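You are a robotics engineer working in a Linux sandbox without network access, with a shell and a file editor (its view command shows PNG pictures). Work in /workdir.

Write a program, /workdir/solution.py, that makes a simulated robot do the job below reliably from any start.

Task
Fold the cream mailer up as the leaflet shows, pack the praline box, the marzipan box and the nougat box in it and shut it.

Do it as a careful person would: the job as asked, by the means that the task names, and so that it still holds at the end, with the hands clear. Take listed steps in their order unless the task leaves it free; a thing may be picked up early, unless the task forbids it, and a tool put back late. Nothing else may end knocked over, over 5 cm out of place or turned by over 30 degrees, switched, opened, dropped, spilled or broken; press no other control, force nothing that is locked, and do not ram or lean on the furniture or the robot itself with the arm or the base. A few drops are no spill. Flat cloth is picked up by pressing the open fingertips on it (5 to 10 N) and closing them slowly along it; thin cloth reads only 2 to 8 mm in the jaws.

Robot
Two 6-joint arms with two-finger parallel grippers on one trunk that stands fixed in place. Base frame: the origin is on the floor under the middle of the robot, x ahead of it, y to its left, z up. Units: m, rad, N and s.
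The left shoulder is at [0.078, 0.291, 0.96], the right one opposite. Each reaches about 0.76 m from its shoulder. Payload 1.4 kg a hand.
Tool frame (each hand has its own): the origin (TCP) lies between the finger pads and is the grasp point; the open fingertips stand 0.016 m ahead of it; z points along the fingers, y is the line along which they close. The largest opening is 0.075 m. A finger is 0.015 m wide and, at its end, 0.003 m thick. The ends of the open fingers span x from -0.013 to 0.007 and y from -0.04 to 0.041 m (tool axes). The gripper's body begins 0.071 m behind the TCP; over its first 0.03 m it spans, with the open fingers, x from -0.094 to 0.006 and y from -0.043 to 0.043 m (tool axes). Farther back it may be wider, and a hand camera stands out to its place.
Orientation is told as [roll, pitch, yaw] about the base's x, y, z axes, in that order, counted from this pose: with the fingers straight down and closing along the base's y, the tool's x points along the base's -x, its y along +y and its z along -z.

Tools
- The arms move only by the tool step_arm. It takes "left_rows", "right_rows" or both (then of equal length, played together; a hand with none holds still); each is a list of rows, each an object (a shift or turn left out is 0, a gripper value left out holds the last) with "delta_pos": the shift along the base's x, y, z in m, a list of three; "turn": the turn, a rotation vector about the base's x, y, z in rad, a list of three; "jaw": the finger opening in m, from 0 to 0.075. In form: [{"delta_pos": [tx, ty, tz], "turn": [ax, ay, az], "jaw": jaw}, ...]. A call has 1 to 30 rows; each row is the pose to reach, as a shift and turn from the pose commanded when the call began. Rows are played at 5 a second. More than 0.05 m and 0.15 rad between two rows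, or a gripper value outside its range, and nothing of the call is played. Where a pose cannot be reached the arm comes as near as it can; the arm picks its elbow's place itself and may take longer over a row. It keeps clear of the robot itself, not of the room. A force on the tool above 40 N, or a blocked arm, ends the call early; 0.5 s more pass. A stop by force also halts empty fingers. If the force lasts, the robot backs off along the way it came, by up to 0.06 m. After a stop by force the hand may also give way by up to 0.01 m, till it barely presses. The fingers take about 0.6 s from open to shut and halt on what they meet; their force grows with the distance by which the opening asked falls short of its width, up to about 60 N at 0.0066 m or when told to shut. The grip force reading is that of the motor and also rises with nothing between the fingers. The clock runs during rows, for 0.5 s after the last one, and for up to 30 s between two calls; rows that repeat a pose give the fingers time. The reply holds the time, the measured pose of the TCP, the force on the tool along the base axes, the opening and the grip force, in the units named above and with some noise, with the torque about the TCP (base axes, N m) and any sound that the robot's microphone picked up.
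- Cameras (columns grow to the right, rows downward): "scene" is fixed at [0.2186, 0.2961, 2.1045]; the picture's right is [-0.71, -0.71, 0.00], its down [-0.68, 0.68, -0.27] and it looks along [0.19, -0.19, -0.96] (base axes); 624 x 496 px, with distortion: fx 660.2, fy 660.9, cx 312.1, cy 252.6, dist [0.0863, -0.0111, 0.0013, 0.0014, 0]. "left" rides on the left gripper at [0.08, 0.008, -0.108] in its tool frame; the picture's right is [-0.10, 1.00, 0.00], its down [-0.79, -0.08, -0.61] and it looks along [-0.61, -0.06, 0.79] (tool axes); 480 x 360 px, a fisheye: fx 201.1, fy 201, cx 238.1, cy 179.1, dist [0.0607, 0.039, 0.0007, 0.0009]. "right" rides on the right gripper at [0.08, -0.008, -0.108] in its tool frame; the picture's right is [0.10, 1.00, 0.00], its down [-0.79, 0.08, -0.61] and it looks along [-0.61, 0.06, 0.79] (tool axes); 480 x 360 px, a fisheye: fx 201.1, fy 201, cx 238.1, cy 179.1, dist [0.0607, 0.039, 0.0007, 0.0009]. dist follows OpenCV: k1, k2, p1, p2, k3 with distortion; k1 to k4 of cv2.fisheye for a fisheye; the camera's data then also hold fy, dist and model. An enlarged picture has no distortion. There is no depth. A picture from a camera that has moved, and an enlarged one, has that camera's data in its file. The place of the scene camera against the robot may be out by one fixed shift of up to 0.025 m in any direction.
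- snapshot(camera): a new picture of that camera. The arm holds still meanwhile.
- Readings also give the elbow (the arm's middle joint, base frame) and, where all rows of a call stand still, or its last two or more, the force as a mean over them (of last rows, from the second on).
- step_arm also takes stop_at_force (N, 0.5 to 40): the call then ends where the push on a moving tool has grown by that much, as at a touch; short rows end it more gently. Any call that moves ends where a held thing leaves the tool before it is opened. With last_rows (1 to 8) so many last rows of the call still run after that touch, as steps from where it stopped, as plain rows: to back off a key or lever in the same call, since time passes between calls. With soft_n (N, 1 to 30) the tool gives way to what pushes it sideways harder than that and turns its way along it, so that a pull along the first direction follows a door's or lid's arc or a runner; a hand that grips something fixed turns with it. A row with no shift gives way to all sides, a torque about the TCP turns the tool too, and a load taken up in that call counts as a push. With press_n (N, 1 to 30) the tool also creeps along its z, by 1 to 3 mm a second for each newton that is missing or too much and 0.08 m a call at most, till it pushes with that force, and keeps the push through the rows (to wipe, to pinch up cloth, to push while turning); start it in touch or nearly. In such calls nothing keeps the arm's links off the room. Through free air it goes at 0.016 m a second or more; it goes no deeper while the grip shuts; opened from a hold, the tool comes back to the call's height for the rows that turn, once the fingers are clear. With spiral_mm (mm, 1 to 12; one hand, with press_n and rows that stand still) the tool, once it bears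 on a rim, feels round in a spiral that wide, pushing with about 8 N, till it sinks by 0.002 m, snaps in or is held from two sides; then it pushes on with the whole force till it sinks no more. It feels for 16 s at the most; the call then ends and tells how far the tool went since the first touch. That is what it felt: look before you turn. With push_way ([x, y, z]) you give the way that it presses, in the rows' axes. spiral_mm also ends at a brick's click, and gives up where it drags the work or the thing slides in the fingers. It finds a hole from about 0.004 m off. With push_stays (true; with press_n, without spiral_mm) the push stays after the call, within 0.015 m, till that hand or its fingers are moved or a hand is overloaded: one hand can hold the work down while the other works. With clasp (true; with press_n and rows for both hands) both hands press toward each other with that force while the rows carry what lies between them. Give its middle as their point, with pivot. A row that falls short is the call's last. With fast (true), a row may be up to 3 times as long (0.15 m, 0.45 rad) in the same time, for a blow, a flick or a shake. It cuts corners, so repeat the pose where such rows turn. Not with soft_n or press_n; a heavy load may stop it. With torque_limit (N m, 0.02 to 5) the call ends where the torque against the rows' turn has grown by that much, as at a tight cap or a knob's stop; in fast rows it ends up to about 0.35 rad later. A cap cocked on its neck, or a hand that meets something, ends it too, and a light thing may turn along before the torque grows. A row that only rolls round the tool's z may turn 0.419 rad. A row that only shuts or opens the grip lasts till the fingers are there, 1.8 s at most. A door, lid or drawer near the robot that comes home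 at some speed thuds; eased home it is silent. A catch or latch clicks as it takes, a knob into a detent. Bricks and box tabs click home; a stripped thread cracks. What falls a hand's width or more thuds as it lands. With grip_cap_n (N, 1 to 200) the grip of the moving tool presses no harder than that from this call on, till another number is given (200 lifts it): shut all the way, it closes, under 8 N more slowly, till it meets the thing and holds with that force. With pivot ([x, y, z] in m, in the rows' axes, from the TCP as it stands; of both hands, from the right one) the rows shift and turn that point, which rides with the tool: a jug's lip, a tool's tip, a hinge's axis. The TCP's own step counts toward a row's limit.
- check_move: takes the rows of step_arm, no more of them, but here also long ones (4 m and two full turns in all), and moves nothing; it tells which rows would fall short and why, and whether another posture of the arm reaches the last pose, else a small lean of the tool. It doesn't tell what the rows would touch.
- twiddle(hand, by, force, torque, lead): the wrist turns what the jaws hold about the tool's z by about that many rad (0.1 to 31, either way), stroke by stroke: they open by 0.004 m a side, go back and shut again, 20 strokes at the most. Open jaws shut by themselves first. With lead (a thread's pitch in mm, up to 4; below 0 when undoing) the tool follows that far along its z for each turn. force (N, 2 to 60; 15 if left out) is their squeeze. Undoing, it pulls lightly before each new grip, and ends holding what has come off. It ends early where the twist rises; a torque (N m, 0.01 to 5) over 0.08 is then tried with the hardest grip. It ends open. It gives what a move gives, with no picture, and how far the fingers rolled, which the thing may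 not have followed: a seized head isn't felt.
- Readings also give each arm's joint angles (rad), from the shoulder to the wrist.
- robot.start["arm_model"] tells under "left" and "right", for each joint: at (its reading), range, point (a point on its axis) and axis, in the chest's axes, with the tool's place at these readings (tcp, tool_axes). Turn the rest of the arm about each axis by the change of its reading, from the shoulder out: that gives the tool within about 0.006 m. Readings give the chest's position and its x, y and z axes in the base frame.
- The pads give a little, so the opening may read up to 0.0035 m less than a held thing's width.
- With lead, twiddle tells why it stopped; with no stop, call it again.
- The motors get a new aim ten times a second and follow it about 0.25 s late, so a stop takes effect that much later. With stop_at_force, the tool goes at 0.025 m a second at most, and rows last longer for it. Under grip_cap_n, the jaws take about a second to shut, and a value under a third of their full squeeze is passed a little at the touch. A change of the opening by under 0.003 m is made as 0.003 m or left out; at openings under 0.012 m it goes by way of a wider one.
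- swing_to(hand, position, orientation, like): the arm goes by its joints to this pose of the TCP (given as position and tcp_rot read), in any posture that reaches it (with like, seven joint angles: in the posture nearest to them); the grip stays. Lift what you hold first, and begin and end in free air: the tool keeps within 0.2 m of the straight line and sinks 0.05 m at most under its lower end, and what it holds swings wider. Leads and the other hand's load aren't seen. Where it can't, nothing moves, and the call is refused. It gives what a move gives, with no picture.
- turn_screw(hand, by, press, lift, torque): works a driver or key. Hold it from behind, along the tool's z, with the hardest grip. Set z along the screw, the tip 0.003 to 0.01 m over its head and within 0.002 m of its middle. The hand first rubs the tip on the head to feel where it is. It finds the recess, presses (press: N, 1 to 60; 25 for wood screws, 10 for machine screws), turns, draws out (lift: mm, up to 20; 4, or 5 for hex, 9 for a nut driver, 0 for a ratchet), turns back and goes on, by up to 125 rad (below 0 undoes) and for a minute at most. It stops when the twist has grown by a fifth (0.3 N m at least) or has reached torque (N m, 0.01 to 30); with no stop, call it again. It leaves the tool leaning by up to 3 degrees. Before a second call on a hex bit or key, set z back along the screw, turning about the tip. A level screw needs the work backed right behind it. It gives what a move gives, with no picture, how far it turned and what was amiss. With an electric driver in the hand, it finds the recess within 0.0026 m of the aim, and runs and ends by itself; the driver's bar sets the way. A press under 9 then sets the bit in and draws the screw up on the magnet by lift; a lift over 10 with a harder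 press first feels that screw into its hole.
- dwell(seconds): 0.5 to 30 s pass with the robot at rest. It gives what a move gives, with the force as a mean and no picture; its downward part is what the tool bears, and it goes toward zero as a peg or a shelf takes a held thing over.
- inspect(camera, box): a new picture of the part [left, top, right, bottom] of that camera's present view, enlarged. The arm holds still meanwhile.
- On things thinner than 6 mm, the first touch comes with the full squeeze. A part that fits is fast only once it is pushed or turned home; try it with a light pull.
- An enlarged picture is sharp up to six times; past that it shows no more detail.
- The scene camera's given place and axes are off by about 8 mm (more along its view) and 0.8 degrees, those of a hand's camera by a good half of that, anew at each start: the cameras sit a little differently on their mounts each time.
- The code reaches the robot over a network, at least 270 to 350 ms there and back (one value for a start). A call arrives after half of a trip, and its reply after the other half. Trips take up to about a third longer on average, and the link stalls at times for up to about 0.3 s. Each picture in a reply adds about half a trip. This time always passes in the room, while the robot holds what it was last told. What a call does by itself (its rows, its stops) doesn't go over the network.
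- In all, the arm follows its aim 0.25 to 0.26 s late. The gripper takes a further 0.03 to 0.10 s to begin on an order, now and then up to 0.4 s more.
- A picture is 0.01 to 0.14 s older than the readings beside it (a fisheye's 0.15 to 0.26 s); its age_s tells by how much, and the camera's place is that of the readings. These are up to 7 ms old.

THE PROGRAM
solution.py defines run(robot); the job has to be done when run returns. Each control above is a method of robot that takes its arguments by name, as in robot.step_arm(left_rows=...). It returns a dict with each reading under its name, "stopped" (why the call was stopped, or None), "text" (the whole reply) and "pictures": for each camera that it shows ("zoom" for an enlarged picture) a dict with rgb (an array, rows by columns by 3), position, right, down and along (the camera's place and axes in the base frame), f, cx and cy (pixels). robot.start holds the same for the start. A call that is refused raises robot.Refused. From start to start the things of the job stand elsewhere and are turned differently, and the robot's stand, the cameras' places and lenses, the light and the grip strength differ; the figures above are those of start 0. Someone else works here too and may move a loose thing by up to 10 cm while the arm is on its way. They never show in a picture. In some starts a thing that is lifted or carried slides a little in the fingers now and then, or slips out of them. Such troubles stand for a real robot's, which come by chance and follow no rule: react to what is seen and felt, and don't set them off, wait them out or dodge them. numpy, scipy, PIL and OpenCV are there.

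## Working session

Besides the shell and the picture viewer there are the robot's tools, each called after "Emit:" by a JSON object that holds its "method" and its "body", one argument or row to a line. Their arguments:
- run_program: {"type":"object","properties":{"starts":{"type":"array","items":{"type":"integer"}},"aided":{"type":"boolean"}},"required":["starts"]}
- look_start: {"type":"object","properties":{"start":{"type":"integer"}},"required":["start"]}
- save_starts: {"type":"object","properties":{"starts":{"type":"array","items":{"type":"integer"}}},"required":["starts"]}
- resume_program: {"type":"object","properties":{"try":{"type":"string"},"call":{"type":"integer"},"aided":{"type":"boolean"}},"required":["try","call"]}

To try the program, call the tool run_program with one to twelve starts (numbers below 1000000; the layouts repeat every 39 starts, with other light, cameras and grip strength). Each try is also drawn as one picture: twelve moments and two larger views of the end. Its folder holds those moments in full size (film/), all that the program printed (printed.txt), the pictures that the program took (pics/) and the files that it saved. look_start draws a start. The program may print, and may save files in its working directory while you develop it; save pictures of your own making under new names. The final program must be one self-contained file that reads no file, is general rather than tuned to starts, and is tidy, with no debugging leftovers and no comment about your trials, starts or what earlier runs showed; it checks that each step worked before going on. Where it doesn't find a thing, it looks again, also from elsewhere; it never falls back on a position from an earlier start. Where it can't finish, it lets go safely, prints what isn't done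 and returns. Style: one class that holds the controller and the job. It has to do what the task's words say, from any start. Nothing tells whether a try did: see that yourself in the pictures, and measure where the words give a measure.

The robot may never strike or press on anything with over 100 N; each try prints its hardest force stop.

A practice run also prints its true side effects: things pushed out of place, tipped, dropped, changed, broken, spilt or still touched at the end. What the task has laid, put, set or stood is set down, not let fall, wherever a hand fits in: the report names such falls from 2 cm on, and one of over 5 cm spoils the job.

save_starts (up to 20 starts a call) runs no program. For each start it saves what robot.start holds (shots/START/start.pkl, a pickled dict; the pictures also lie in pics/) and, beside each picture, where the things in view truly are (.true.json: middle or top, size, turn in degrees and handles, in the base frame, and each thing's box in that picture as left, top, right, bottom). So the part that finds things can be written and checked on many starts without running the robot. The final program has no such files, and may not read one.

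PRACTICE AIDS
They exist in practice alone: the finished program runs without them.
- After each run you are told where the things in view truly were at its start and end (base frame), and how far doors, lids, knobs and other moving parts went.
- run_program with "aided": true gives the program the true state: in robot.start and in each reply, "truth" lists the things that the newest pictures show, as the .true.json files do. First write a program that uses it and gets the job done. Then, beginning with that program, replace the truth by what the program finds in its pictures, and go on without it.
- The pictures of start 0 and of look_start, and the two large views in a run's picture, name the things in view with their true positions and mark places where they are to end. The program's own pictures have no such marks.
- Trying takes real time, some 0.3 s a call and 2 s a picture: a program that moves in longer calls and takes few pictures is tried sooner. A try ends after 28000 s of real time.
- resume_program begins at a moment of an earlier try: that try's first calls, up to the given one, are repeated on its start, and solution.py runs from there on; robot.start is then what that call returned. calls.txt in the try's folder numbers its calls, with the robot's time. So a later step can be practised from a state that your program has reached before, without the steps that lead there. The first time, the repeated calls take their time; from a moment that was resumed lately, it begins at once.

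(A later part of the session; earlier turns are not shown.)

```bash
cd /workdir; sed -n 520,1000p dev/job.py
```

```text
    def snap(self, camera):
        return self.make_view(camera, self.robot.snapshot(camera=camera)["pictures"][camera])

    def camera_pose(self, view, state):
        hand = view["hand"]
        place, axes = self.true_pose(hand, view["q"], state)
        twisted = axes @ turn(state[ARM[hand]][12:15])
        return place + axes @ TIP + twisted @ (self.lens[hand][0] - TIP), twisted @ self.lens[hand][1]

    def seat_camera(self, hand, views):
        """Find how the camera sits on the hand from the outline of the open fingers."""
        outline = []
        for s in (1, -1):
            outline += [(6.5, s * (37.5 + np.interp(z, (-40, -11, 16), (18.6, 6.6, 1.9))), z, 0, s, 0.3)
                        for z in range(13, -41, -2)]
            outline += [(np.interp(z, (-21, 0, 16), (-31.6, -18.1, -4.6)), s * 37.5, z, 0, -s, 0)
                        for z in np.arange(13, -21, -1.5)]
            outline += [(6.5, s * y, 14.5, 0, 0, 1) for y in (38.2, 38.5, 38.8, 39.1)]
        points, outward = np.split(np.array(outline) / 1000, 2, axis=1)
        image = np.mean([view["smooth"].max(2) for view in views], 0)
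        prior, change = 1 / np.array([0.005] * 3 + [0.004] * 3) ** 2, np.zeros(6)

        def seated(change):
            return self.mount[hand][0] + change[3:], turn(change[:3]) @ self.mount[hand][1]

        def pixels(change, points):
            return project(dict(views[0], **dict(zip(("place", "axes"), seated(change)))), points)

        shifts = np.stack(np.meshgrid(*[np.arange(-0.018, 0.0181, 0.0015)] * 3), -1).reshape(-1, 1, 3)
        inner, outer = (np.log(sample(image, pixels(change, points + d * outward - shifts)) + 15) for d in (-1.5, 1.5))
        change[3:] = shifts[np.argmax(np.minimum(outer - inner, 0.5).mean(1))]
        for reach in (4, 3, 2, 2):
            seen = pixels(change, points)
            normal, steps = unit(pixels(change, points + outward) - seen), np.arange(-reach - 1, reach + 1.1, 0.25)
            line = sample(image, seen[:, None] + steps[:, None] * normal[:, None])
            rise, steps = line[:, 8:] - line[:, :-8], steps[4:-4]
            best = np.argmax(rise / np.sqrt(line[:, :-8] + 20) * np.exp(-0.5 * (steps / (reach + 1)) ** 2), 1)
            found, clear, scale = seen + steps[best, None] * normal, rise.max(1) > 20, max(reach / 4, 0.4)
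            for _ in range(3):
                miss, *nudged = [((pixels(change + d, points) - found) * normal).sum(1)
                                 for d in np.r_[np.zeros((1, 6)), np.eye(6) * 1e-5]]
                jac, weight = (nudged - miss) / 1e-5, clear / (1 + (miss / scale) ** 2) ** 2 / scale ** 2 / 6
                change -= np.linalg.solve(jac * weight @ jac.T + np.diag(prior), jac @ (weight * miss) + prior * change)
        self.lens[hand] = seated(change)
        return np.mean(clear & (np.abs(miss) < 1))

    def edge_points(self, rots, shifts, eye, pick=slice(None)):
        """The edges of the faces that the eye sees and the outsides of the creases, with their directions along and outward."""
        rot, crease = rots[EDGE_PANEL[pick]], EDGE_CREASE[pick]
        points, along, out = (np.einsum("nij,nj->ni", rot, a[pick]) for a in (EDGE_POINT, EDGE_ALONG, EDGE_OUT))
        points += shifts[EDGE_PANEL[pick]]
        face = rot[:, :, 2] * np.sign(np.einsum("ni,ni->n", rot[:, :, 2], eye - points))[:, None]
        bend = out - np.einsum("nij,nj->ni", rots[PARENTS[EDGE_PANEL[pick]]], EDGE_OUT[pick])
        sharp = np.linalg.norm(bend, axis=1) > 0.6
        face[crease] = out[crease] = unit(bend[crease] + 1e-9)
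        return points + HALF_CARD * face, along, out, sharp | ~crease

    @staticmethod
    def crossings(rots, shifts, eye, points):
        """For each panel and point, how far along the line from the eye to the point the panel is met."""
        origin = np.einsum("kji,kj->ki", rots, eye - shifts)[:, None]
        rays = np.einsum("kji,nj->kni", rots, points - eye)
        far = -origin[..., 2] / np.where(np.abs(rays[..., 2]) < 1e-9, 1e-9, rays[..., 2])
        inside = covered(MASKS, origin[..., :2] + far[..., None] * rays[..., :2], np.arange(len(rots))[:, None])
        return np.where(inside & (far > 0), far, np.inf)

    def edges_in_sight(self, view, state, every=1):
        """Which edges the picture should show, their places, and their pixels and outward directions in it."""
        rots, shifts = self.frames(state)
        pick = np.arange(0, len(EDGE_PANEL), every)
        points, along, out, real = self.edge_points(rots, shifts, view["place"], pick)
        met = self.crossings(rots, shifts, view["place"], points)
        cut = np.flatnonzero(~EDGE_CREASE[pick])
        met[EDGE_PANEL[pick[cut]], cut] = np.inf
        seen = project(view, points)
        tangent = project(view, points + 0.001 * along) - seen
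        normal = unit(tangent[:, ::-1] * (1, -1))
        side = ((project(view, points + 0.001 * out) - seen) * normal).sum(1)
        good = real & (met.min(0) > 0.998) & ((np.abs(side) > 0.06) | EDGE_CREASE[pick])
        normal[side < 0] *= -1
        return pick[good], points[good], seen[good], normal[good]

    @staticmethod
    def pixel_values(image, pixels, *index):
        rows, cols = image.shape[-2:]
        return image[index + (np.clip(pixels[..., 1] + 0.5, 0, rows - 1).astype(int), np.clip(pixels[..., 0] + 0.5, 0, cols - 1).astype(int))]

    def match_edges(self, view, state, reach):
        """The pixels at which the expected edges are found, along their normals, and how many were looked for."""
        pick, _, seen, normal = self.edges_in_sight(view, state)
        free = self.pixel_values(view["free"], seen) > 0
        pick, seen, normal = pick[free], seen[free], normal[free]
        if len(pick) == 0:
            return pick, seen, normal, 0
        steps = np.arange(-reach - 2, reach + 2.1, 0.5)
        pixels = seen[:, None] + steps[:, None] * normal[:, None]
        line = sum(sample(view["smooth"], pixels + d * normal[:, None, ::-1] * (1, -1)) for d in (-1.2, 0, 1.2)) / 3
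        blue, steps, index = line[..., 2], steps[2:-2], np.arange(len(pick))
        drop = blue[:, :-4] - blue[:, 4:]
        strength = np.maximum(drop, -0.5 * drop) / (np.maximum(blue[:, :-4], blue[:, 4:]) + 15) * self.pixel_values(view["free"], pixels[:, 2:-2])
        best = np.clip(np.argmax(strength * np.exp(-0.5 * (steps / (reach + 1)) ** 2), 1), 1, len(steps) - 2)
        drop *= np.sign(drop[index, best])[:, None]
        for _ in range(2):
            best = np.clip(best + np.argmax([drop[index, best + d] for d in (-1, 0, 1)], 0) - 1, 1, len(steps) - 2)
        a, b, c = (drop[index, best + d] for d in (-1, 0, 1))
        offset = steps[best] + 0.5 * np.clip(0.5 * (a - c) / np.minimum(a - 2 * b + c, -1e-3), -1, 1)
        good = strength[index, best] > 0.07
        return pick[good], (seen + offset[:, None] * normal)[good], normal[good], len(pick)

    @staticmethod
    def edge_maps(view, spread):
        """By the direction out of the card and by pixel, how much speaks for an edge within so many pixels."""
        shade, maps = np.log(cv2.GaussianBlur(view["smooth"][..., 2], (0, 0), 0.6) + 15), []
        across, down = (cv2.Sobel(shade, cv2.CV_32F, dx, 1 - dx) / 4 for dx in (1, 0))
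        for angle in range(0, 360, 20):
            drop, slant = -across * cosd(angle) - down * sind(angle), np.abs(across * sind(angle) - down * cosd(angle))
            edge = np.float32(np.clip((np.maximum(drop, -0.5 * drop) - 0.8 * slant - 0.03) / 0.22, 0, 1) * view["free"])
            edge = cv2.GaussianBlur(cv2.dilate(edge, cv2.getStructuringElement(cv2.MORPH_ELLIPSE, (2 * spread + 1,) * 2)), (0, 0), spread / 2)
            maps.append((edge - 0.6 * cv2.blur(edge, (41, 41)) - 0.1) * view["free"])
        return np.array(maps)

    def support(self, views, state, moves=np.zeros((1, 2))):
        """How much the pictures speak for this state, with the mailer shifted by each of these moves."""
        total = 0
        for view in views:
            _, points, _, normal = self.edges_in_sight(view, state, 2)
            ways = np.round(np.arctan2(normal[:, 1], normal[:, 0]) * 9 / np.pi).astype(int) % 18
            total += self.pixel_values(view["maps"], project(view, points + np.c_[moves, 0 * moves[:, 0]][:, None]), ways).sum(1)
        return total

    def search(self, views):
        """Find the place and the loose creases' angles roughly, within what is allowed for them."""
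        spread, mean, state = np.sqrt(np.diag(self.cov)), self.state, self.state.copy()

        def around(k, step):
            return mean[k] + step * np.arange(-int(3 * spread[k] / step), int(3 * spread[k] / step) + 1)

        for size, step, angle in ((3, 0.005, 0.06), (2, 0.003, 0.035)):
            for view in views:
                view["maps"] = self.edge_maps(view, size)
            spots, best = np.array(list(product(around(PLACE.start, step), around(PLACE.start + 1, step)))), -np.inf
            yaws = around(PLACE.stop - 1, angle)
            if size == 2:
                spots, yaws = spots[np.abs(spots - state[PLACE][:2]).max(1) < 0.012], yaws[np.abs(yaws - state[PLACE][2]) < 0.12]
            trial = state.copy()
            for trial[PLACE.stop - 1] in yaws:
                doubt = (((np.c_[spots, np.full(len(spots), trial[PLACE][2])] - mean[PLACE]) / spread[PLACE]) ** 2).sum(1)
                scores = self.support(views, trial, spots - trial[PLACE][:2]) - doubt
                if scores.max() > best:
                    best, state[PLACE] = scores.max(), (*spots[scores.argmax()], trial[PLACE][2])
            for k in FOLD.start + np.flatnonzero(spread[FOLD] > 0.03):
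                angles, scores = around(k, angle), []
                for state[k] in angles:
                    scores.append(self.support(views, state)[0] - 0.7 * ((state[k] - mean[k]) / spread[k]) ** 2)
                state[k] = angles[np.argmax(scores)]
        return state

    def edge_system(self, view, state, match):
        """Distances of the model's edges from the matched ones in pixels, and their derivatives."""
        pick, found, normal, _ = match
        rots, shifts = self.frames(state)
        points = self.edge_points(rots, shifts, view["place"], pick)[0]
        seen = project(view, points)
        slope = np.stack([((project(view, points + d) - seen) * normal).sum(1) for d in np.eye(3) * 1e-5], 1) / 1e-5
        jac = np.zeros((len(pick), len(state)))
        jac[:, PLACE] = np.c_[slope[:, :2], np.cross(points - shifts[0], slope)[:, 2]]
        for k, name in enumerate(NAMES[1:], 1):
            hinge = rots[k] @ np.r_[PANELS[name][1], 0] / 1000 + shifts[k]
            axis = rots[k] @ np.r_[PANELS[name][2], 0]
            jac[:, FOLD.start + k] = np.cross(points - hinge, slope) @ axis * CARRIES[k][EDGE_PANEL[pick]]
        jac[:, ARM[view["hand"]]] = -np.c_[np.cross(points - view["place"], slope), slope] @ view["twists"]
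        return ((seen - found) * normal).sum(1), jac

    def camera_twists(self, view, state):
        place, axes = self.camera_pose(view, state)
        moved = [self.camera_pose(view, state + d) for d in np.eye(len(state))[ARM[view["hand"]]] * 1e-4]
        return np.array([np.r_[cv2.Rodrigues(r @ axes.T)[0].ravel(), p - place] for p, r in moved]).T / 1e-4

    def loosen(self, shift=0.0, yaw=0.0, folds=()):
        """Allow for what may have moved since the last picture, in mm and degrees."""
        spread = np.zeros(len(self.state))
        spread[PLACE] = shift / 1000, shift / 1000, np.radians(yaw)
        for name, angle in dict(folds).items():
            spread[FOLD][NAMES.index(name)] = np.radians(angle)
        self.cov += np.diag(spread ** 2)

    def track(self, views, reaches=(4, 3, 2, 2), start=None):
        """Refine the whole estimate on these pictures; gives the share of the expected edges that fit."""
        mean, cov = self.state.copy(), self.cov.copy()
        for view in views:
            block = np.arange(len(mean))[ARM[view["hand"]]]
            mean[block[15:]] = cov[block[15:]] = cov[:, block[15:]] = 0
            cov[block, block] += (ARM_SPREAD * np.where(np.arange(21) < 15, 0.02, 1)) ** 2
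        state, prior = (mean if start is None else start).copy(), np.linalg.inv(cov)
        for reach in reaches:
            for view in views:
                view["place"], view["axes"] = self.camera_pose(view, state)
                view["twists"] = self.camera_twists(view, state)
            matches, scale = [self.match_edges(view, state, reach) for view in views], max(reach / 4, 0.6)
            for _ in range(3):
                info, pull, misses = prior.copy(), prior @ (state - mean), []
                for view, match in zip(views, matches):
                    view["place"], view["axes"] = self.camera_pose(view, state)
                    miss, jac = self.edge_system(view, state, match)
                    weight = 1 / (1 + (miss / scale) ** 2) ** 2 / (2.5 * scale) ** 2
                    info += jac.T * weight @ jac
                    pull += jac.T @ (weight * miss)
                    misses.append(miss)
                state -= np.linalg.solve(info, pull)
        self.state, self.cov = state, np.linalg.inv(info)
        return (np.abs(np.concatenate(misses)) < 1).sum() / max(60, sum(match[3] for match in matches))

    def top_view(self, view, height, pitch):
        """The picture as a map of the level plane at this height, and where the map is seen."""
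        xs, ys = np.arange(0.06, 0.86, pitch), np.arange(-0.56, 0.72, pitch)
        points = np.stack(np.broadcast_arrays(xs[None], ys[:, None], height), -1)
        pixels, rays = project(view, points), unit(points - view["place"])
        rows, cols = view["rgb"].shape[:2]
        seen = (rays @ view["axes"][:, 2] > 0.35) & (rays[..., 2] < -0.3)
        seen &= (pixels > 1).all(-1) & (pixels < (cols - 2, rows - 2)).all(-1)
        return sample(view["smooth"], pixels), seen, points

    def search_blank(self, view):
        """Best match of the blank's outline with the pale card on the wood: score and place."""
        pitch, size = 0.005, 65
        colour, seen, points = self.top_view(view, TABLE, pitch)
        pale = np.log((colour[..., 2] + 6) / (colour[..., 0] + 6))
        seen &= colour.max(-1) > 60
        if seen.sum() < 2000:
            return 0.0, np.zeros(3)
        low, high = np.percentile(pale[seen], (20, 85))
        middle = low + max(0.5 * (high - low), 0.3)
        evidence = np.float32(np.clip((pale - middle) / 0.15, -1, 1) * seen)
        evidence = cv2.copyMakeBorder(evidence, size, size, size, size, cv2.BORDER_CONSTANT)
        offsets = np.stack(np.meshgrid(*[np.arange(-size, size + 1) * pitch] * 2), -1)
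        best = (0.0, np.zeros(3))
        for yaw in np.radians(np.arange(-180, 180, 4)):
            card = np.uint8(covered(BLANK, offsets @ turn(UP * yaw)[:2, :2]))
            around = cv2.dilate(card, np.ones((11, 11))) - card
            rim = card - cv2.erode(card, np.ones((11, 11)))
            inside = cv2.matchTemplate(evidence, np.float32((card + 2 * rim) / (card + 2 * rim).sum()), cv2.TM_CCORR)
            outside = cv2.matchTemplate(evidence, np.float32(around / around.sum()), cv2.TM_CCORR)
            score = np.maximum(inside, 0) * np.maximum(-outside, 0)
            row, col = np.unravel_index(score.argmax(), score.shape)
            if score[row, col] > best[0]:
                best = (float(score[row, col]), np.r_[points[row, col, :2], yaw])
        return best

    # ---- keeping clear ----

    def scene(self, folds, place=None, tip=("front", 0.0)):
        """The panels' frames with these crease angles, at this place, with the floor tipped up about a crease."""
        state = self.state.copy()
        state[PLACE] = state[PLACE] if place is None else place
        for name, angle in folds.items():
            state[FOLD][NAMES.index(name)] = np.radians(angle)
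        (rots, shifts), k = self.frames(state), NAMES.index(tip[0])
        hinge, rot = rots[0] @ HINGES[k] + shifts[0], turn(-np.radians(tip[1]) * rots[0] @ AXES[k])
        return rot @ rots, hinge + (shifts - hinge) @ rot.T

    def body(self, hand, q, jaw):
        """Points on the hand and the forearm."""
        place, axes = self.true_pose(hand, q)
        joints = self.forward(hand, q)[2]
        centres = np.r_[np.linspace(joints[2], joints[3], 6), joints[4:]]
        return np.r_[place + (HAND + jaw * HAND_SIDE) @ axes.T, (centres[:, None] + 0.042 * BALL).reshape(-1, 3)]

    def obstacle(self, hand):
        return cKDTree(self.body(hand, self.last[hand]["q"], self.last[hand]["jaw"]))

    def room(self, points, scene, touch, other):
        """The least spare distance in mm. touch tells, by panel, how much of the fingers may meet it."""
        rots, shifts = scene
        reach = np.r_[(TIP[2] - HAND[:, 2]) * 1000, np.full(len(points) - len(HAND), 1e3)]
        local = (points - shifts[:, None]) @ rots
        gaps = np.hypot(look_up(GAPS, local, np.arange(len(NAMES))[:, None]) / 2, local[..., 2] * 1000) - 5
        for name in touch.keys() & NAMES:
            gaps[NAMES.index(name), reach < touch[name]] = np.inf
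        spare = [gaps.min(), (points[reach >= touch.get("table", 0), 2].min() - TABLE) * 1000 - 4]
        low = points[:, 2].min() - 0.02
        for name, (centre, yaw, half) in self.blocks.items():
            if centre[2] + half[2] > low:
                near = points[reach >= touch.get(name, 0)]
                spare.append((np.abs((near - centre) @ turn(UP * yaw)) - half).max(1).min() * 1000 - (3 if name in TREATS else 8))
        if other is not None:
            spare.append(other.query(points[::2], distance_upper_bound=0.06)[0].min() * 1000 - 22)
        return min(spare)

    def slack(self, hand, q):
        """How far the joints are from their stops, on a scale like that of the room."""
        limits = self.chain[hand]["limits"]
        return 70 * (np.minimum(q - limits[:, 0], limits[:, 1] - q) - (0.1, 0.1, 0.2, 0.08, 0.15, 0.08)).min()

    def rehearse(self, hand, aims, other=None, least=0.0):
        """The spare room at each aim, up to the first that cannot be taken, and the arm's points there."""
        q, spares, bodies = self.chain[hand]["rest"], [], []
        for aim in aims:
            place = aim["point"] - aim["axes"] @ aim["at"]
            glove = place + (HAND + aim["jaw"] * HAND_SIDE) @ aim["axes"].T
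            if aim["axes"][2, 2] > 0.35 or self.room(glove, aim["scene"], aim.get("touch", {}), other) < max(least, 0):
                break
            q, possible = self.joints_for(hand, place, aim["axes"], q)
            if not possible or self.slack(hand, q) < 0:
                break
            points = self.body(hand, q, aim["jaw"])
            spare = self.room(points, aim["scene"], aim.get("touch", {}), other)
            if spare < 0:
                break
            spares.append(min(spare, self.slack(hand, q), 12))
            bodies.append(points)
        return spares, bodies

    def go_to(self, hand, aim):
        """Bring the hand to the aim through free air, by the first way that is clear."""
        place, axes = self.true_pose(hand, self.last[hand]["q"])
        scene, other, best = self.scene({}), self.obstacle(OTHER[hand]), (-np.inf, None)
        for rise, fall in ((0, 0), (0, 0.06), (0.06, 0), (0.06, 0.06), (0, 0.13), (0.13, 0), (0.13, 0.13), (0.2, 0.2)):
            way = [dict(point=place + axes @ TIP + rise * UP)] * (rise > 0)
            way += [dict(aim, point=aim["point"] + fall * UP, swing=True)] + [aim] * (fall > 0)
            try:
                rows = self.plan(hand, way, 30)[1:]
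            except GiveUp:
                continue
            spares = [self.room(self.body(hand, row["q"], row["jaw"]), scene, {}, other) for row in rows]
            score = np.minimum(np.array(spares) - np.minimum(np.arange(len(rows)), np.arange(len(rows))[::-1]).clip(0, 3) * 3, 0).sum()
            if score > best[0]:
                best = (score, way)
            if score == 0:
                break
        return self.travel({hand: best[1] or [dict(aim, swing=True)]})

    def park(self, hand):
        """Stand off to the hand's own side, with the camera on the mailer."""
        side = 1 if hand == "left" else -1
        for ahead, aside, height, lean in ((-0.03, 0.19, 0.12, 12), (-0.03, 0.2, 0.16, 25), (0.02, 0.21, 0.16, 0), (-0.06, 0.25, 0.2, 30)):
            point = np.r_[self.state[PLACE][:2] + (ahead, side * aside), TABLE + height]
            aim = dict(point=point, axes=turn(np.radians([-side * 22, -lean, 0])) @ DOWNWARD, at=TIP, jaw=0.075, scene=self.scene({}))
            if self.rehearse(hand, [aim])[0]:
                return self.go_to(hand, aim)
        raise GiveUp(f"the {hand} hand finds no place to look from")

    # ---- ways of handling the card ----

    def course(self, *stops, step=8):
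        """Crease angles in small steps from the present ones through the stops."""
        path = [{name: self.fold(name) for stop in stops for name in stop}]
        for stop in stops:
            start = path[-1]
            count = 1 + int(max(abs(angle - start[name]) for name, angle in stop.items()) / step)
            path += [{name: angle + (stop.get(name, angle) - angle) * (i + 1) / count for name, angle in start.items()}
                     for i in range(count)]
        return path

    def at_rest(self, path):
        """Where the creases spring back to after this course."""
        rests = {name: self.rests[name] for name in path[0]}
        for folds in path:
            for name, angle in folds.items():
                way = np.sign(angle - rests[name])
                if abs(angle - rests[name]) > ELASTIC:
                    rests[name] = way * max(way * rests[name], min(way * KEPT * (angle - way * ELASTIC), way * angle - ELASTIC))
        return rests

    def effort(self, name, aim, folds, rests, press):
        """The force and torque at a pinch that hold the creases bent and press the floor on the table."""
        (rots, shifts), point, rows, wanted = aim["scene"], aim["point"], [], []
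        for k in np.flatnonzero(CARRIES[1:, NAMES.index(name)]) + 1:
            hinge, axis = rots[k] @ HINGES[k] + shifts[k], rots[k] @ AXES[k]
            rows.append(np.r_[np.cross(axis, point - hinge), axis] / 0.01)
            bent = folds.get(NAMES[k], self.fold(NAMES[k])) - rests.get(NAMES[k], self.rests[NAMES[k]])
            wanted.append(SPRING[k] * np.radians(np.clip(bent, -YIELD, YIELD)) / 0.01)
        on_floor = np.block([[rots[0].T, np.zeros((3, 3))], [np.cross(rots[0].T, point - shifts[0]), rots[0].T]])
        spread = np.array([2, 2, 2, 0.25, 0.5, 0.15])
        rows = np.r_[rows, on_floor / spread[:, None], np.eye(6)[3:] / 0.4]
        return np.linalg.lstsq(rows, np.r_[wanted, 0, 0, -press / spread[2], np.zeros(6)])[0]

    @staticmethod
    def pinches(name):
        """Ways to pinch a panel: the fingertips' spot and the tool's axes on the flat blank."""
        if name == "lid":
            for s, angle, v, side in product((1, -1), (0, 6, 12, 24, 36), (0.161, 0.169, 0.177), (1, -1)):
                into = -np.array([s * cosd(angle), sind(angle), 0])
                across = side * np.cross(UP, into)
                yield np.array([s * 0.068, v, 0]), np.c_[across, np.cross(into, across), into]
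            return
        _, hinge, axis, outline = PANELS[name]
        outline, mask = np.array(outline) / 1000, MASKS[NAMES.index(name)]
        centre, out = (outline.min(0) + outline.max(0)) / 2, np.array([-axis[1], axis[0]])
        for angle in np.arange(-105, 106, 7.5):
            into = -turn(UP * np.radians(angle)) @ np.r_[out, 0]
            across = np.cross(UP, into)
            for share in (0, -0.14, 0.14, -0.28, 0.28):
                line = centre + across[:2] * share * np.ptp(outline @ across[:2]) - np.outer(np.arange(120) / 1000, into[:2])
                spot = line[np.argmin(covered(mask, line))] + 0.021 * into[:2]
                if covered(mask, spot + 0.008 * BALL[:, :2]).all() and (spot - np.array(hinge) / 1000) @ out > 0.018:
                    for side in (1, -1):
                        yield np.r_[spot, 0], np.c_[side * across, np.cross(into, side * across), into]

    @staticmethod
    def on_panel(name, grasp, scene, jaw=0.0, back=0.0, **more):
        """An aim that rides with a panel, `back` behind the grasp along the fingers."""
        (spot, grip), rot, shift = grasp, scene[0][NAMES.index(name)], scene[1][NAMES.index(name)]
        return dict(point=rot @ (spot - back * grip[:, 2]) + shift, axes=rot @ grip, at=TIP, jaw=jaw, scene=scene,
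                    touch=dict.fromkeys([name] + [side + " wing" for side in HANDS if name == "lid"], 72), **more)

    def find_hold(self, hand, bodies, scenes, spots):
        """Aims for pressing the card down with the shut fingers, clear of the other arm's way, or None."""
        other, best = cKDTree(np.concatenate(bodies + [self.obstacle(OTHER[hand]).data])), (-np.inf, None)
        for spot in spots:
            touch = {name: 14 for name, mask in zip(NAMES, MASKS) if covered(mask, np.array(spot) / 1000 + 0.02 * BALL[:, :2]).any()}
            touch["table"] = 14
            point = self.world(np.r_[spot, 4.0])
            away = (point - self.chain[hand]["points"][0])[:2]
            for way in HOLD_WAYS:
                cost = np.linalg.norm(np.subtract(spot, spots[0])) / 8 + max(0, np.hypot(*way[1:]) - 12) / 2.5
                axes = self.basis() @ self.attitude(*way)
                if 12 - cost <= best[0] or np.linalg.norm(away - 0.2 * axes[:2, 2]) > 0.52:
                    continue
                aim = dict(point=point, axes=axes, at=TIP, jaw=0.0, touch=touch)
                aims = [dict(aim, scene=scene) for scene in scenes[::-1]] + [dict(aim, point=point + h * UP, scene=scenes[0]) for h in (0.02, 0.05)]
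                spares = self.rehearse(hand, aims, other, best[0] + cost)[0]
                if len(spares) == len(aims) and min(spares) - cost > best[0]:
                    best = (min(spares) - cost, aim)
        return best[1]

    def press(self, hand, aim, force):
        self.go_to(hand, dict(aim, point=aim["point"] + 0.05 * UP))
        self.move({hand: [dict(aim, point=aim["point"] + 0.01 * UP), dict(aim, load=np.r_[-force * UP, 0, 0, 0], pace=4)]}, 15)

    def let_go(self, *hands):
        """Take pressing fingers off the card."""
        tips = {hand: place + axes @ TIP for hand in hands for place, axes in [self.pose(hand)]}
        self.move({hand: [dict(point=tip + 0.004 * UP), dict(point=tip + 0.05 * UP)] for hand, tip in tips.items()}, 15)

    def plan_grip(self, hand, name, start, scenes, bodies):
        """The roomiest pinch on this panel that the hand can keep through the scenes, clear of the other arm's way."""
        other, best = cKDTree(np.concatenate(bodies)), (0.0, None)
        for grasp in self.pinches(name):
            spares, bodies = self.rehearse(hand, [self.on_panel(name, grasp, scene, 0.003) for scene in scenes], other)
            come = len(spares) == len(scenes) and self.bodies(hand, [self.on_panel(name, grasp, start, OPEN, back) for back in (0, 0.022, self.clear_of(name))])
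            if come:
                best = max(best, (min(come[0], *spares) + 300 * min(0.065, other.query(bodies[0])[0].min()), grasp), key=lambda way: way[0])
        if best[1] is None:
            raise GiveUp(f"the {hand} hand cannot take the {name}")
        return best[1]

    def plan_pinch(self, hands, name, path, least=None, other=None):
        """Ways to lead the creases along the course by this panel, the farthest and roomiest first."""
        scenes, found = [self.scene(folds) for folds in path], []
        for hand in hands:
            for grasp in self.pinches(name):
                aims = [self.on_panel(name, grasp, scenes[0], OPEN, back) for back in (0, 0.022, 0.045)]
                aims += [self.on_panel(name, grasp, scene, 0.003) for scene in scenes]
                spares, bodies = self.rehearse(hand, aims, other)
                if len(spares) - 3 >= (least or len(path)):
                    found.append((len(spares) - 3, min(spares[:-1]) + np.mean(spares), hand, grasp, bodies))
        for count, _, hand, grasp, bodies in sorted(found, key=lambda way: way[:2], reverse=True)[:10]:
            rest = self.scene(self.at_rest(path[:count]))
            spares, more = self.rehearse(hand, [self.on_panel(name, grasp, rest, OPEN, back) for back in (0, 0.022, 0.045)], other)
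            if len(spares) == 3:
                yield hand, grasp, path[:count], bodies + more, scenes[:count:3] + [scenes[count - 1]]

    def plan_bend(self, hands, name, path, least=None):
        for hand, grasp, path, bodies, scenes in self.plan_pinch(hands, name, path, least):
            hold = self.find_hold(OTHER[hand], bodies, scenes, FLOOR_SPOTS)
            if hold:
                return hand, grasp, hold, path
        return None

    @staticmethod
    def clear_of(name):
        """How far behind a pinch the fingers are clear of the card."""
        return 0.085 if name == "lid" else 0.045

    def pinch(self, hand, name, grasp):
        self.go_to(hand, self.on_panel(name, grasp, self.scene({}), OPEN, self.clear_of(name)))
        self.glance(hand)
        scene = self.scene({})
        self.steer(hand, [self.on_panel(name, grasp, scene, OPEN, back) for back in (self.clear_of(name), 0)], pace=12)
        self.move({hand: [self.on_panel(name, grasp, scene, 0.008, rows=3, ease=True), self.on_panel(name, grasp, scene, rows=4)]}, trimmed=True)
        self.held[hand] = name, grasp
```

```bash
cd /workdir; sed -n 1000,1330p dev/job.py
```

```text
        self.held[hand] = name, grasp

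    def lead(self, hand, path, press=0.0, hold=0):
        """Lead the creases along the course by the pinched panel."""
        (name, grasp), aims = self.held[hand], []
        for count, folds in enumerate(path, 1):
            aim = self.on_panel(name, grasp, self.scene(folds), folds=folds)
            aims.append(dict(aim, load=self.effort(name, aim, folds, self.at_rest(path[:count]), press)))
        self.rests.update(self.at_rest(path))
        return self.move({hand: aims + [dict(aims[-1], rows=2 + 5 * hold)]}, 10)

    def relax(self, hand):
        """Ease the creases back to where they rest."""
        carrying = np.flatnonzero(CARRIES[1:, NAMES.index(self.held[hand][0])]) + 1
        self.lead(hand, self.course({NAMES[k]: self.rests[NAMES[k]] for k in carrying}))

    def tow(self, hand, places):
        """Draw the mailer over the table by the pinched panel."""
        aims = [self.on_panel(*self.held[hand], self.scene({}, place)) for place in places]
        self.move({hand: aims + [dict(aims[-1], rows=2)]}, 15)
        self.state[PLACE] = places[-1]

    def release(self, hand):
        name, grasp = self.held[hand]
        scene = self.scene({})
        self.move({hand: [self.on_panel(name, grasp, scene, OPEN, rows=4), self.on_panel(name, grasp, scene, OPEN, self.clear_of(name))]}, 12)
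        del self.held[hand]

    def bend(self, name, plan, press=0.0, hold=0):
        """Pinch the panel, lead it along the course while the other hand holds the floor, and ease it back."""
        hand, grasp, holder, path = plan
        self.press(OTHER[hand], holder, 12)
        self.pinch(hand, name, grasp)
        self.lead(hand, path, press, hold)
        self.peak(hand, name, path[-1])
        self.relax(hand)
        self.release(hand)
        self.let_go(OTHER[hand])

    # ---- sliding the flat blank ----

    def leeway(self, places):
        """For each place of the mailer, how far it keeps from the things round it, in mm."""
        card = self.edge_points(*self.scene({}, np.zeros(3)), UP, slice(None, None, 4))[0]
        points = (card[:, 0] + 1j * card[:, 1]) * np.exp(1j * places[:, 2:]) + places[:, :2] @ [[1], [1j]]
        spare = (np.minimum(points.real.mean(1) - 0.02, places[:, 0] + 0.03) - self.table_edge) * 1000
        for centre, yaw, half in self.blocks.values():
            near = (points - centre[:2] @ [1, 1j]) * np.exp(-1j * yaw)
            beside = np.maximum(np.abs(near.real) - half[0], np.abs(near.imag) - half[1])
            spare = np.minimum(spare, np.maximum(beside, card[:, 2] - centre[2] - half[2]).min(1) * 1000)
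        return spare

    def suppose(self, places, plan):
        """The first of these places at which the plan can be made, and that plan."""
        state, last = self.state.copy(), dict(self.last)
        for place in places:
            self.state[PLACE] = place
            try:
                return place, plan()
            except GiveUp:
                continue
            finally:
                self.state, self.last = state.copy(), dict(last)
        raise GiveUp("the hands find no place where they can work on the mailer")

    def places_near(self, x, y, yaw):
        """Free places for the standing mailer, the nearest to this one first."""
        steps = np.array(list(product((0, -0.03, 0.03, -0.06), (0, 0.04, -0.04, 0.08, 0.12, 0.16), (0, -10, 10, -20))))
        steps = steps[np.argsort(np.linalg.norm(steps / (0.03, 0.04, 9), axis=1), kind="stable")]
        places = (steps + (x, y, yaw)) * (1, 1, np.pi / 180)
        return places[(self.leeway(places) > 20) & (places[:, 0] > self.table_edge + 0.06)]

    def route(self, goal):
        """Places in small steps from the blank's present one to the goal, round what is in the way."""
        start, best = self.state[PLACE].copy(), (np.inf, None)
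        start[2] = goal[2] + (start[2] - goal[2] + np.pi) % (2 * np.pi) - np.pi
        parts = np.linspace(0, 1, 13)[1:, None]
        for *shift, share in [(0, 0, 0.5)] + list(product(np.arange(-0.12, 0.121, 0.04), np.arange(-0.08, 0.161, 0.04), (0, 0.25, 0.5, 0.75, 1))):
            via = np.r_[(start[:2] + goal[:2]) / 2 + shift, start[2] + share * (goal[2] - start[2])]
            places = np.r_[[start], start + parts * (via - start), via + parts * (goal - via)]
            length = np.cumsum(np.r_[0, np.linalg.norm(np.diff(places, axis=0) * (1, 1, 0.15), axis=1)])
            if length[-1] < best[0]:
                spare = self.leeway(places)
                cost = length[-1] + 0.02 * np.maximum(min(25, spare[0], spare[-1]) - 3 - spare, 0).max()
                steps = np.linspace(0, length[-1], 2 + int(length[-1] / 0.012))
                if cost < best[0]:
                    best = (cost, np.array([np.interp(steps, length, column) for column in places.T]).T)
        return best[1]

    def slide(self, places, force=8.0):
        """Press the blank with both hands and draw it along as many of the places as they can follow."""
        spots = np.stack(np.meshgrid(np.arange(-0.2, 0.21, 0.02), np.arange(-0.1, 0.27, 0.02)), -1).reshape(-1, 2)
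        spots = spots[covered(BLANK, spots[:, None] + 0.016 * BALL[:, :2]).all(1)] @ [1, 1j]
        turns, middles = np.exp(1j * places[:, 2:]), places[:, :2] @ [[1], [1j]]
        tracks = spots * turns + middles
        tracks += SLIP * (tracks - tracks[0])
        under = (tracks - middles) / turns
        astray = ~covered(BLANK, np.stack([under.real, under.imag], -1)[:, :, None] + 0.01 * BALL[:, :2]).all(-1)
        strain = {}
        for hand in HANDS:
            far = np.abs(tracks - self.chain[hand]["points"][0][:2] @ [1, 1j])
            strain[hand] = np.max([(far - 0.44) / 0.16, (0.32 - far) / 0.08, astray * 2.0,
                                   (max(0.28, self.table_edge + 0.02) + 0.03 - tracks.real) / 0.03], 0)
        apart = tracks[:, :, None] - tracks[:, None]
        worst = np.maximum(np.maximum(strain["left"][:, :, None], strain["right"][:, None]),
                           np.maximum((0.25 - np.abs(apart)) / 0.07, (0.2 - apart.imag) / 0.08))
        worst = np.maximum.accumulate(worst)
        count = np.sum(worst.min((1, 2)) < 1)
        if count < 2:
            raise GiveUp("the hands cannot both reach the blank")
        picks, ways = np.unravel_index(worst[count - 1].argmin(), worst.shape[1:]), {}
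        for hand, pick in zip(HANDS, picks):
            track = np.c_[tracks[:count, pick].real, tracks[:count, pick].imag, np.full(count, TABLE + 0.004)]
            ways[hand] = [dict(point=point, axes=self.leant(hand, point), at=TIP, jaw=0.0,
                               load=np.r_[force * (0.4 * unit(step) - UP), 0, 0, 0])
                          for point, step in zip(track, np.gradient(track, axis=0) + 1e-9)]
        for hand in sorted(HANDS, key=lambda hand: -self.obstacle(OTHER[hand]).query(ways[hand][0]["point"] + 0.1 * UP)[0]):
            self.go_to(hand, dict(ways[hand][0], point=ways[hand][0]["point"] + 0.04 * UP, load=np.zeros(6)))
        self.move({hand: [dict(way[0], point=way[0]["point"] + 0.01 * UP, load=np.zeros(6), rows=3),
                          dict(way[0], load=np.r_[-force * UP, 0, 0, 0], rows=4)] for hand, way in ways.items()})
        self.move({hand: way + [dict(way[-1], rows=2), dict(way[-1], load=np.r_[-force * UP, 0, 0, 0], rows=2)]
                   for hand, way in ways.items()})
        self.let_go(*HANDS)
        self.state[PLACE] = places[count - 1]

    def leant(self, hand, point):
        """Fingers down, with the wrist leant toward the shoulder by as much as the distance asks."""
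        way = point - self.chain[hand]["points"][0]
        lean = np.interp(np.hypot(*way[:2]), (0.4, 0.48, 0.62), (0, 8, 36))
        return turn(UP * np.arctan2(way[1], way[0])) @ turn(np.radians([0, -lean, 0])) @ DOWNWARD

    def by_flap(self, name, axes, far, height, jaw=28, force=(0, 0), aside=0.0, **more):
        """An aim for the outer fingertip, so far out from a flat flap's crease and so high."""
        out, _, middle = outer_edge(name)
        return self.aim(middle + far * out + height * UP + aside * np.cross(UP, out), axes, jaw,
                        force[0] * out + force[1] * UP, at=(0, jaw / 2 * np.sign(axes[:, 1] @ out), 16),
                        scene=self.scene(more.get("folds", {})), touch={name: 70, "table": 12}, **more)

    def lift_by_edge(self, hand, name, axes, push):
        """Press one fingertip against a flat flap's cut edge and raise the flap by friction."""
        reach = outer_edge(name)[1]
        self.move({hand: [self.by_flap(name, axes, reach + 7, 25), self.by_flap(name, axes, reach + 7, 0, force=(0, -3), pace=5),
                          self.by_flap(name, axes, reach + 7, 0, force=(0, -3), rows=2),
                          self.by_flap(name, axes, reach, 0, force=(-push, -4), rows=5)]})
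        hinge, out, angle, extra = self.by_flap(name, axes, 0, 1.5), self.basis() @ outer_edge(name)[0], 0, 1.5
        for _ in range(9):
            goal, way = angle + 14, angle + 7
            aim = self.by_flap(name, axes, reach * cosd(goal), 1 + reach * sind(goal), rows=3, force=(
                -push * cosd(way) - extra * sind(way), -push * sind(way) + extra * cosd(way)))
            if not self.move({hand: [aim]}):
                break
            place, rot = self.pose(hand)
            offset = (place + rot @ aim["at"] - hinge["point"]) * 1000
            angle = np.degrees(np.arctan2(offset[2] - 2, offset @ out))
            extra = np.clip(extra + (goal - angle - 3) / 10, 0.5, 4.5)
            self.peak(hand, name, {name: angle})
            if angle > 43 or np.hypot(offset[2], offset @ out) < reach - 9:
                break
        angle = np.clip(angle, 20, 55)
        self.set_folds(self.at_rest([{name: angle}]))
        self.move({hand: [self.by_flap(name, axes, (reach + 3) * cosd(angle), (reach + 3) * sind(angle), rows=3),
                          self.by_flap(name, axes, reach + 8, 35)]}, 10)

    def push_over(self, name, axes, first, last, aside=0.0):
        """Aims that hook one finger under a slightly raised flap and carry its edge round the crease."""
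        out, reach, _ = outer_edge(name)
        lean = np.degrees(np.arctan2(-axes[:, 2] @ out, -axes[2, 2]))

        def folds(angle):
            ears = [side + " front ear" for side in HANDS if name == "front"]
            return {name: angle} | dict.fromkeys(ears, np.interp(angle, (134, 160), (0, -72)))

        def at(angle, gap, pushing):
            turned = min(angle + lean, 90)
            far, beside = reach - 13 * sind(turned), 13 * cosd(turned) + 1.5 * sind(turned)
            force = pushing * SPRING[NAMES.index(name)] * np.radians(min(angle - first + 5, YIELD)) / far * 1000
            return self.by_flap(name, axes, far * cosd(angle) + beside * sind(angle) + gap, 1.5 + far * sind(angle) - beside * cosd(angle),
                                32, (-force * sind(angle), force * cosd(angle)), aside, pace=7, folds=folds(angle))

        rest = self.at_rest([{name: last}])[name]
        come = [self.by_flap(name, axes, reach * cosd(first) + 8, reach * sind(first) + 15, 32, aside=aside, folds={name: first}), at(first, 9, 0)]
        work = [at(angle, -2 * cosd(min(angle + lean, 90)), 1) for angle in np.linspace(first, last, 2 + int((last - first) / 8))]
        leave = [at(angle, 0, 0.5 * (angle > rest + 11)) for angle in np.linspace(last, rest, 2 + int((last - rest) / 12))[1:]]
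        leave += [at(rest, 10, 0), self.by_flap(name, axes, reach * cosd(rest) + 12, reach + 20, 32, aside=aside, folds={name: rest})]
        return come, work, leave

    def sweep(self, hand, aims):
        """The arm's points at each of these aims."""
        rest = self.chain[hand]["rest"]
        return [self.body(hand, self.joints_for(hand, aim["point"] - aim["axes"] @ aim["at"], aim["axes"], rest)[0], aim["jaw"]) for aim in aims]

    def bodies(self, hand, aims, other=None):
        """The least spare room along these aims and the arm's points, or None where one cannot be taken."""
        spares, bodies = self.rehearse(hand, aims, other)
        return (min(spares), bodies) if len(spares) == len(aims) else None

    def flap_axes(self, hand, name, aims_for):
        """The tool's axes, as upright as may be, with which one pad faces a flat flap's outer edge."""
        side, best = -PANELS[name][2][1], (-np.inf, None, None)
        for lean_u, lean_v, heading in product((10, 15, 20, 24), (-10, -18, -26, -34, 0), (0, 12, -12)):
            cost = (lean_u - 10) / 1.5 + abs(lean_v + 10) / 6 + abs(heading) / 5
            if 12 - cost > best[0]:
                axes = self.attitude(heading, side * lean_u, lean_v)
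                found = self.bodies(hand, aims_for(axes))
                if found and found[0] - cost > best[0]:
                    best = (found[0] - cost, axes, found[1])
        if best[1] is None:
            raise GiveUp(f"the {hand} hand cannot get at the {name}")
        return best[1:]

    def raise_flap(self, hand, name, last, holds):
        """Lift a flat flap by its edge and push it over, while the other hand holds the blank down."""
        reach = outer_edge(name)[1]
        lift, first = self.flap_axes(hand, name, lambda axes: [self.by_flap(name, axes, reach + 9, 2), self.by_flap(name, axes, 36, 42)])
        push, second = self.flap_axes(hand, name, lambda axes: sum(self.push_over(name, axes, 20, last), [])[::2])
        hold = self.find_hold(OTHER[hand], first + second, [self.scene({}), self.scene({name: last})], holds)
        print('axes',-100*lift[:,2],-100*push[:,2],'hold',self.local(hold['point']),np.degrees(np.arccos(-hold['axes'][2,2])))
        self.press(OTHER[hand], hold, 18)
        for force in (8, 9, 7, 9):
            self.go_to(hand, self.by_flap(name, lift, reach + 7, 25))
            self.glance(hand)
            if self.fold(name) > 14:
                break
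            self.lift_by_edge(hand, name, lift, force)
            self.move({OTHER[hand]: [dict(hold, load=np.r_[-18 * UP, 0, 0, 0])]})
        come, work, leave = self.push_over(name, push, self.fold(name), last)
        self.steer(hand, come)
        self.move({hand: work + [dict(work[-1], rows=3)]}, trimmed=True)
        self.peak(hand, name, {name: last})
        self.rests.update(self.at_rest([{name: last}]))
        self.move({hand: leave})
        self.let_go(OTHER[hand])

    def plan_pair(self, options, spots, keep=6):
        """Of (cost, hand, aims, note) options, the roomiest for which the other hand finds a hold."""
        found = []
        for cost, hand, aims, note in sorted(options, key=lambda option: option[0]):
            if len(found) >= keep and 12 - cost < found[keep - 1][0]:
                break
            aims = aims()
            clear = self.bodies(hand, aims)
            if clear:
                found = sorted(found + [(clear[0] - cost, hand, aims, clear[1], note)], key=lambda way: -way[0])
        for _, hand, aims, bodies, note in found[:keep]:
            hold = self.find_hold(OTHER[hand], bodies, [aim["scene"] for aim in aims[::3] + aims[-1:]], spots(hand, note))
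            if hold:
                return hand, note, hold
        raise GiveUp("the hands find no way to work together here")

    def crease_front(self, hand, angle):
        """Hold the front wall down and swing the floor up by the pinched wing, so that the wall stays raised."""
        scenes = [self.scene({"front": a}, tip=("front", a)) for a in np.linspace(0, angle, 11)]
        aims = [self.on_panel(*self.held[hand], scene, 0.003) for scene in scenes]
        bodies = self.rehearse(hand, aims)[1]
        for count in range(len(bodies), 7, -1):
            hold = self.find_hold(OTHER[hand], bodies[:count], scenes[:count:3] + [scenes[count - 1]],
                                  [(u, v) for u in (-40, -65, -15) for v in (-72, -82)])
            if hold:
                break
        else:
            raise GiveUp("the floor cannot be swung up")
        print('crease',len(bodies),count,self.local(hold['point']),-100*hold['axes'][:,2]@self.basis())
        self.press(OTHER[hand], hold, 16)
        aims = [dict(aim, jaw=0.0, load=np.r_[aim["scene"][0][0][:, 2] * 3 * i / 10, 0, 0, 0]) for i, aim in enumerate(aims[:count])]
        self.move({hand: aims + [dict(aims[-1], rows=10)]}, 12)
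        self.peak(hand, "front", {"front": angle * (count - 1) / 10})
        self.rests.update(self.at_rest([{"front": angle * (count - 1) / 10}]))
        down = int(self.rests["front"] / angle * 10)
        self.move({hand: [dict(aim, load=np.zeros(6)) for aim in aims[:down - 1:-1]]}, 15)
        self.move({hand: [dict(aims[0], load=np.zeros(6))], OTHER[hand]: [dict(point=hold["point"] + (0, 0, 0.005)), dict(point=hold["point"] + (-0.02, 0, 0.07))]}, 15)
        self.set_folds({"front": self.rests["front"]})

    def push_front(self, last):
        """Push the front wall over while the other hand holds the floor."""
        first, options = self.fold("front"), []
        for hand, aside, heading, lean_u, lean_v in product(["right"], (24,), (90, -90, 75, -75, 105, -105), (20, 28, 36), (-14, -24)):
            side = 1 if hand == "right" else -1
            way = (self.attitude(heading, side * lean_u, lean_v), first, last, side * aside)
            options.append((abs(abs(heading) - 90) / 6 + aside / 8 + abs(lean_u - 28) / 10, hand,
                            lambda way=way: sum(self.push_over("front", *way)[:2], [])[::2], way))
        hand, way, hold = self.plan_pair(options, lambda hand, way: [(-np.sign(way[3]) * u, v) for u in (45, 55, 65, 75) for v in (27, 23)])
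        print('front',hand,-100*way[0][:,2],way[0][:,0],way[3],'hold',self.local(hold['point']),-100*hold['axes'][:,2]@self.basis())
        self.press(OTHER[hand], hold, 20)
        self.go_to(hand, self.push_over("front", *way)[0][0])
        self.glance(hand)
        come, work, leave = self.push_over("front", way[0], self.fold("front"), *way[2:])
        self.steer(hand, come)
        for i in range(0, len(work), 6):
            self.steer(hand, work[i:i + 6], trimmed=True, tries=3*(i+6>=len(work)))
            self.peak(hand, "front", work[i:i + 6][-1]["folds"])
        self.rests.update(self.at_rest([{"front": last}]))
        self.move({hand: leave})
        self.let_go(OTHER[hand])

    def thread(self, hand, stations, ways):
        """For each station (a function from the tool's axes to an aim), axes that keep clear and change little."""
        costs, axes = np.array([way[0] for way in ways]), np.array([way[1] for way in ways])
        apart = np.arccos(np.clip((np.einsum("aij,bij->ab", axes, axes) - 1) / 2, -1, 1))
        apart = np.where(apart < 0.62, 5 * apart + 8 * apart ** 2, np.inf)
        total, links, other = np.zeros(len(ways)), [], self.obstacle(OTHER[hand])
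        for station in stations:
            links.append((total[:, None] + apart).argmin(0))
            total = (total[:, None] + apart).min(0) + costs
            for k in np.flatnonzero(total < np.inf):
                aims = station(axes[k])
                spares = self.rehearse(hand, aims, other)[0]
                total[k] += (12 - min(spares)) ** 2 / 12 + aims[0]["cost"] if len(spares) == len(aims) else np.inf
            if total.min() == np.inf:
                raise GiveUp(f"the {hand} hand finds no way through {len(links)}")
        picks = [total.argmin()]
        for link in links[:0:-1]:
            picks.insert(0, link[picks[0]])
        return axes[picks]

    def touching(self, name, spot, axes, scene, gap=0.0, force=0.0, back=0.0, **more):
        """An aim that sets the shut fingertips against this spot of a panel's outer face; it costs if their flanks touch first."""
        rot, shift, axes = scene[0][NAMES.index(name)], scene[1][NAMES.index(name)], self.basis() @ axes
        depth = (HAND - TIP) @ axes.T @ rot[:, 2]
        tip, flank = depth[HAND[:, 2] > 0.015].max(), depth[HAND[:, 2] > 0.004].max()
        return dict(point=rot @ np.r_[np.array(spot) / 1000, -HALF_CARD - gap / 1000 - tip] + shift - back * axes[:, 2], axes=axes, at=TIP,
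                    jaw=0.0, load=np.r_[force * rot[:, 2], 0, 0, 0], scene=scene, touch={name: 24}, cost=2000 * (flank - tip), **more)

    def plan_swing(self, hand, name, last):
        """The tool's axes, by the flap's angle, for pushing it round its crease with the shut fingertips."""
        first, spot = self.fold(name), self.push_spot(hand, name)
        keys = np.linspace(first, last, 2 + int((last - first) / 24))
        ways = [(np.hypot(lean_u, lean_v) / 30, self.attitude(heading, SIGN[hand] * lean_u, lean_v))
                for heading in range(-120, 121, 30) for lean_u in (0, 15, 28, 40, 52, 66) for lean_v in (-54, -38, -24, -12, 0, 12)]
        stations = [lambda axes, scene=self.scene({name: angle}): [self.touching(name, spot, axes, scene)] for angle in keys]
        stations[0] = lambda axes, scene=self.scene({}): [dict(self.touching(name, spot, axes, scene, 19, back=back), touch={})
                                                          for back in (0, 0.02, 0.045)]
```

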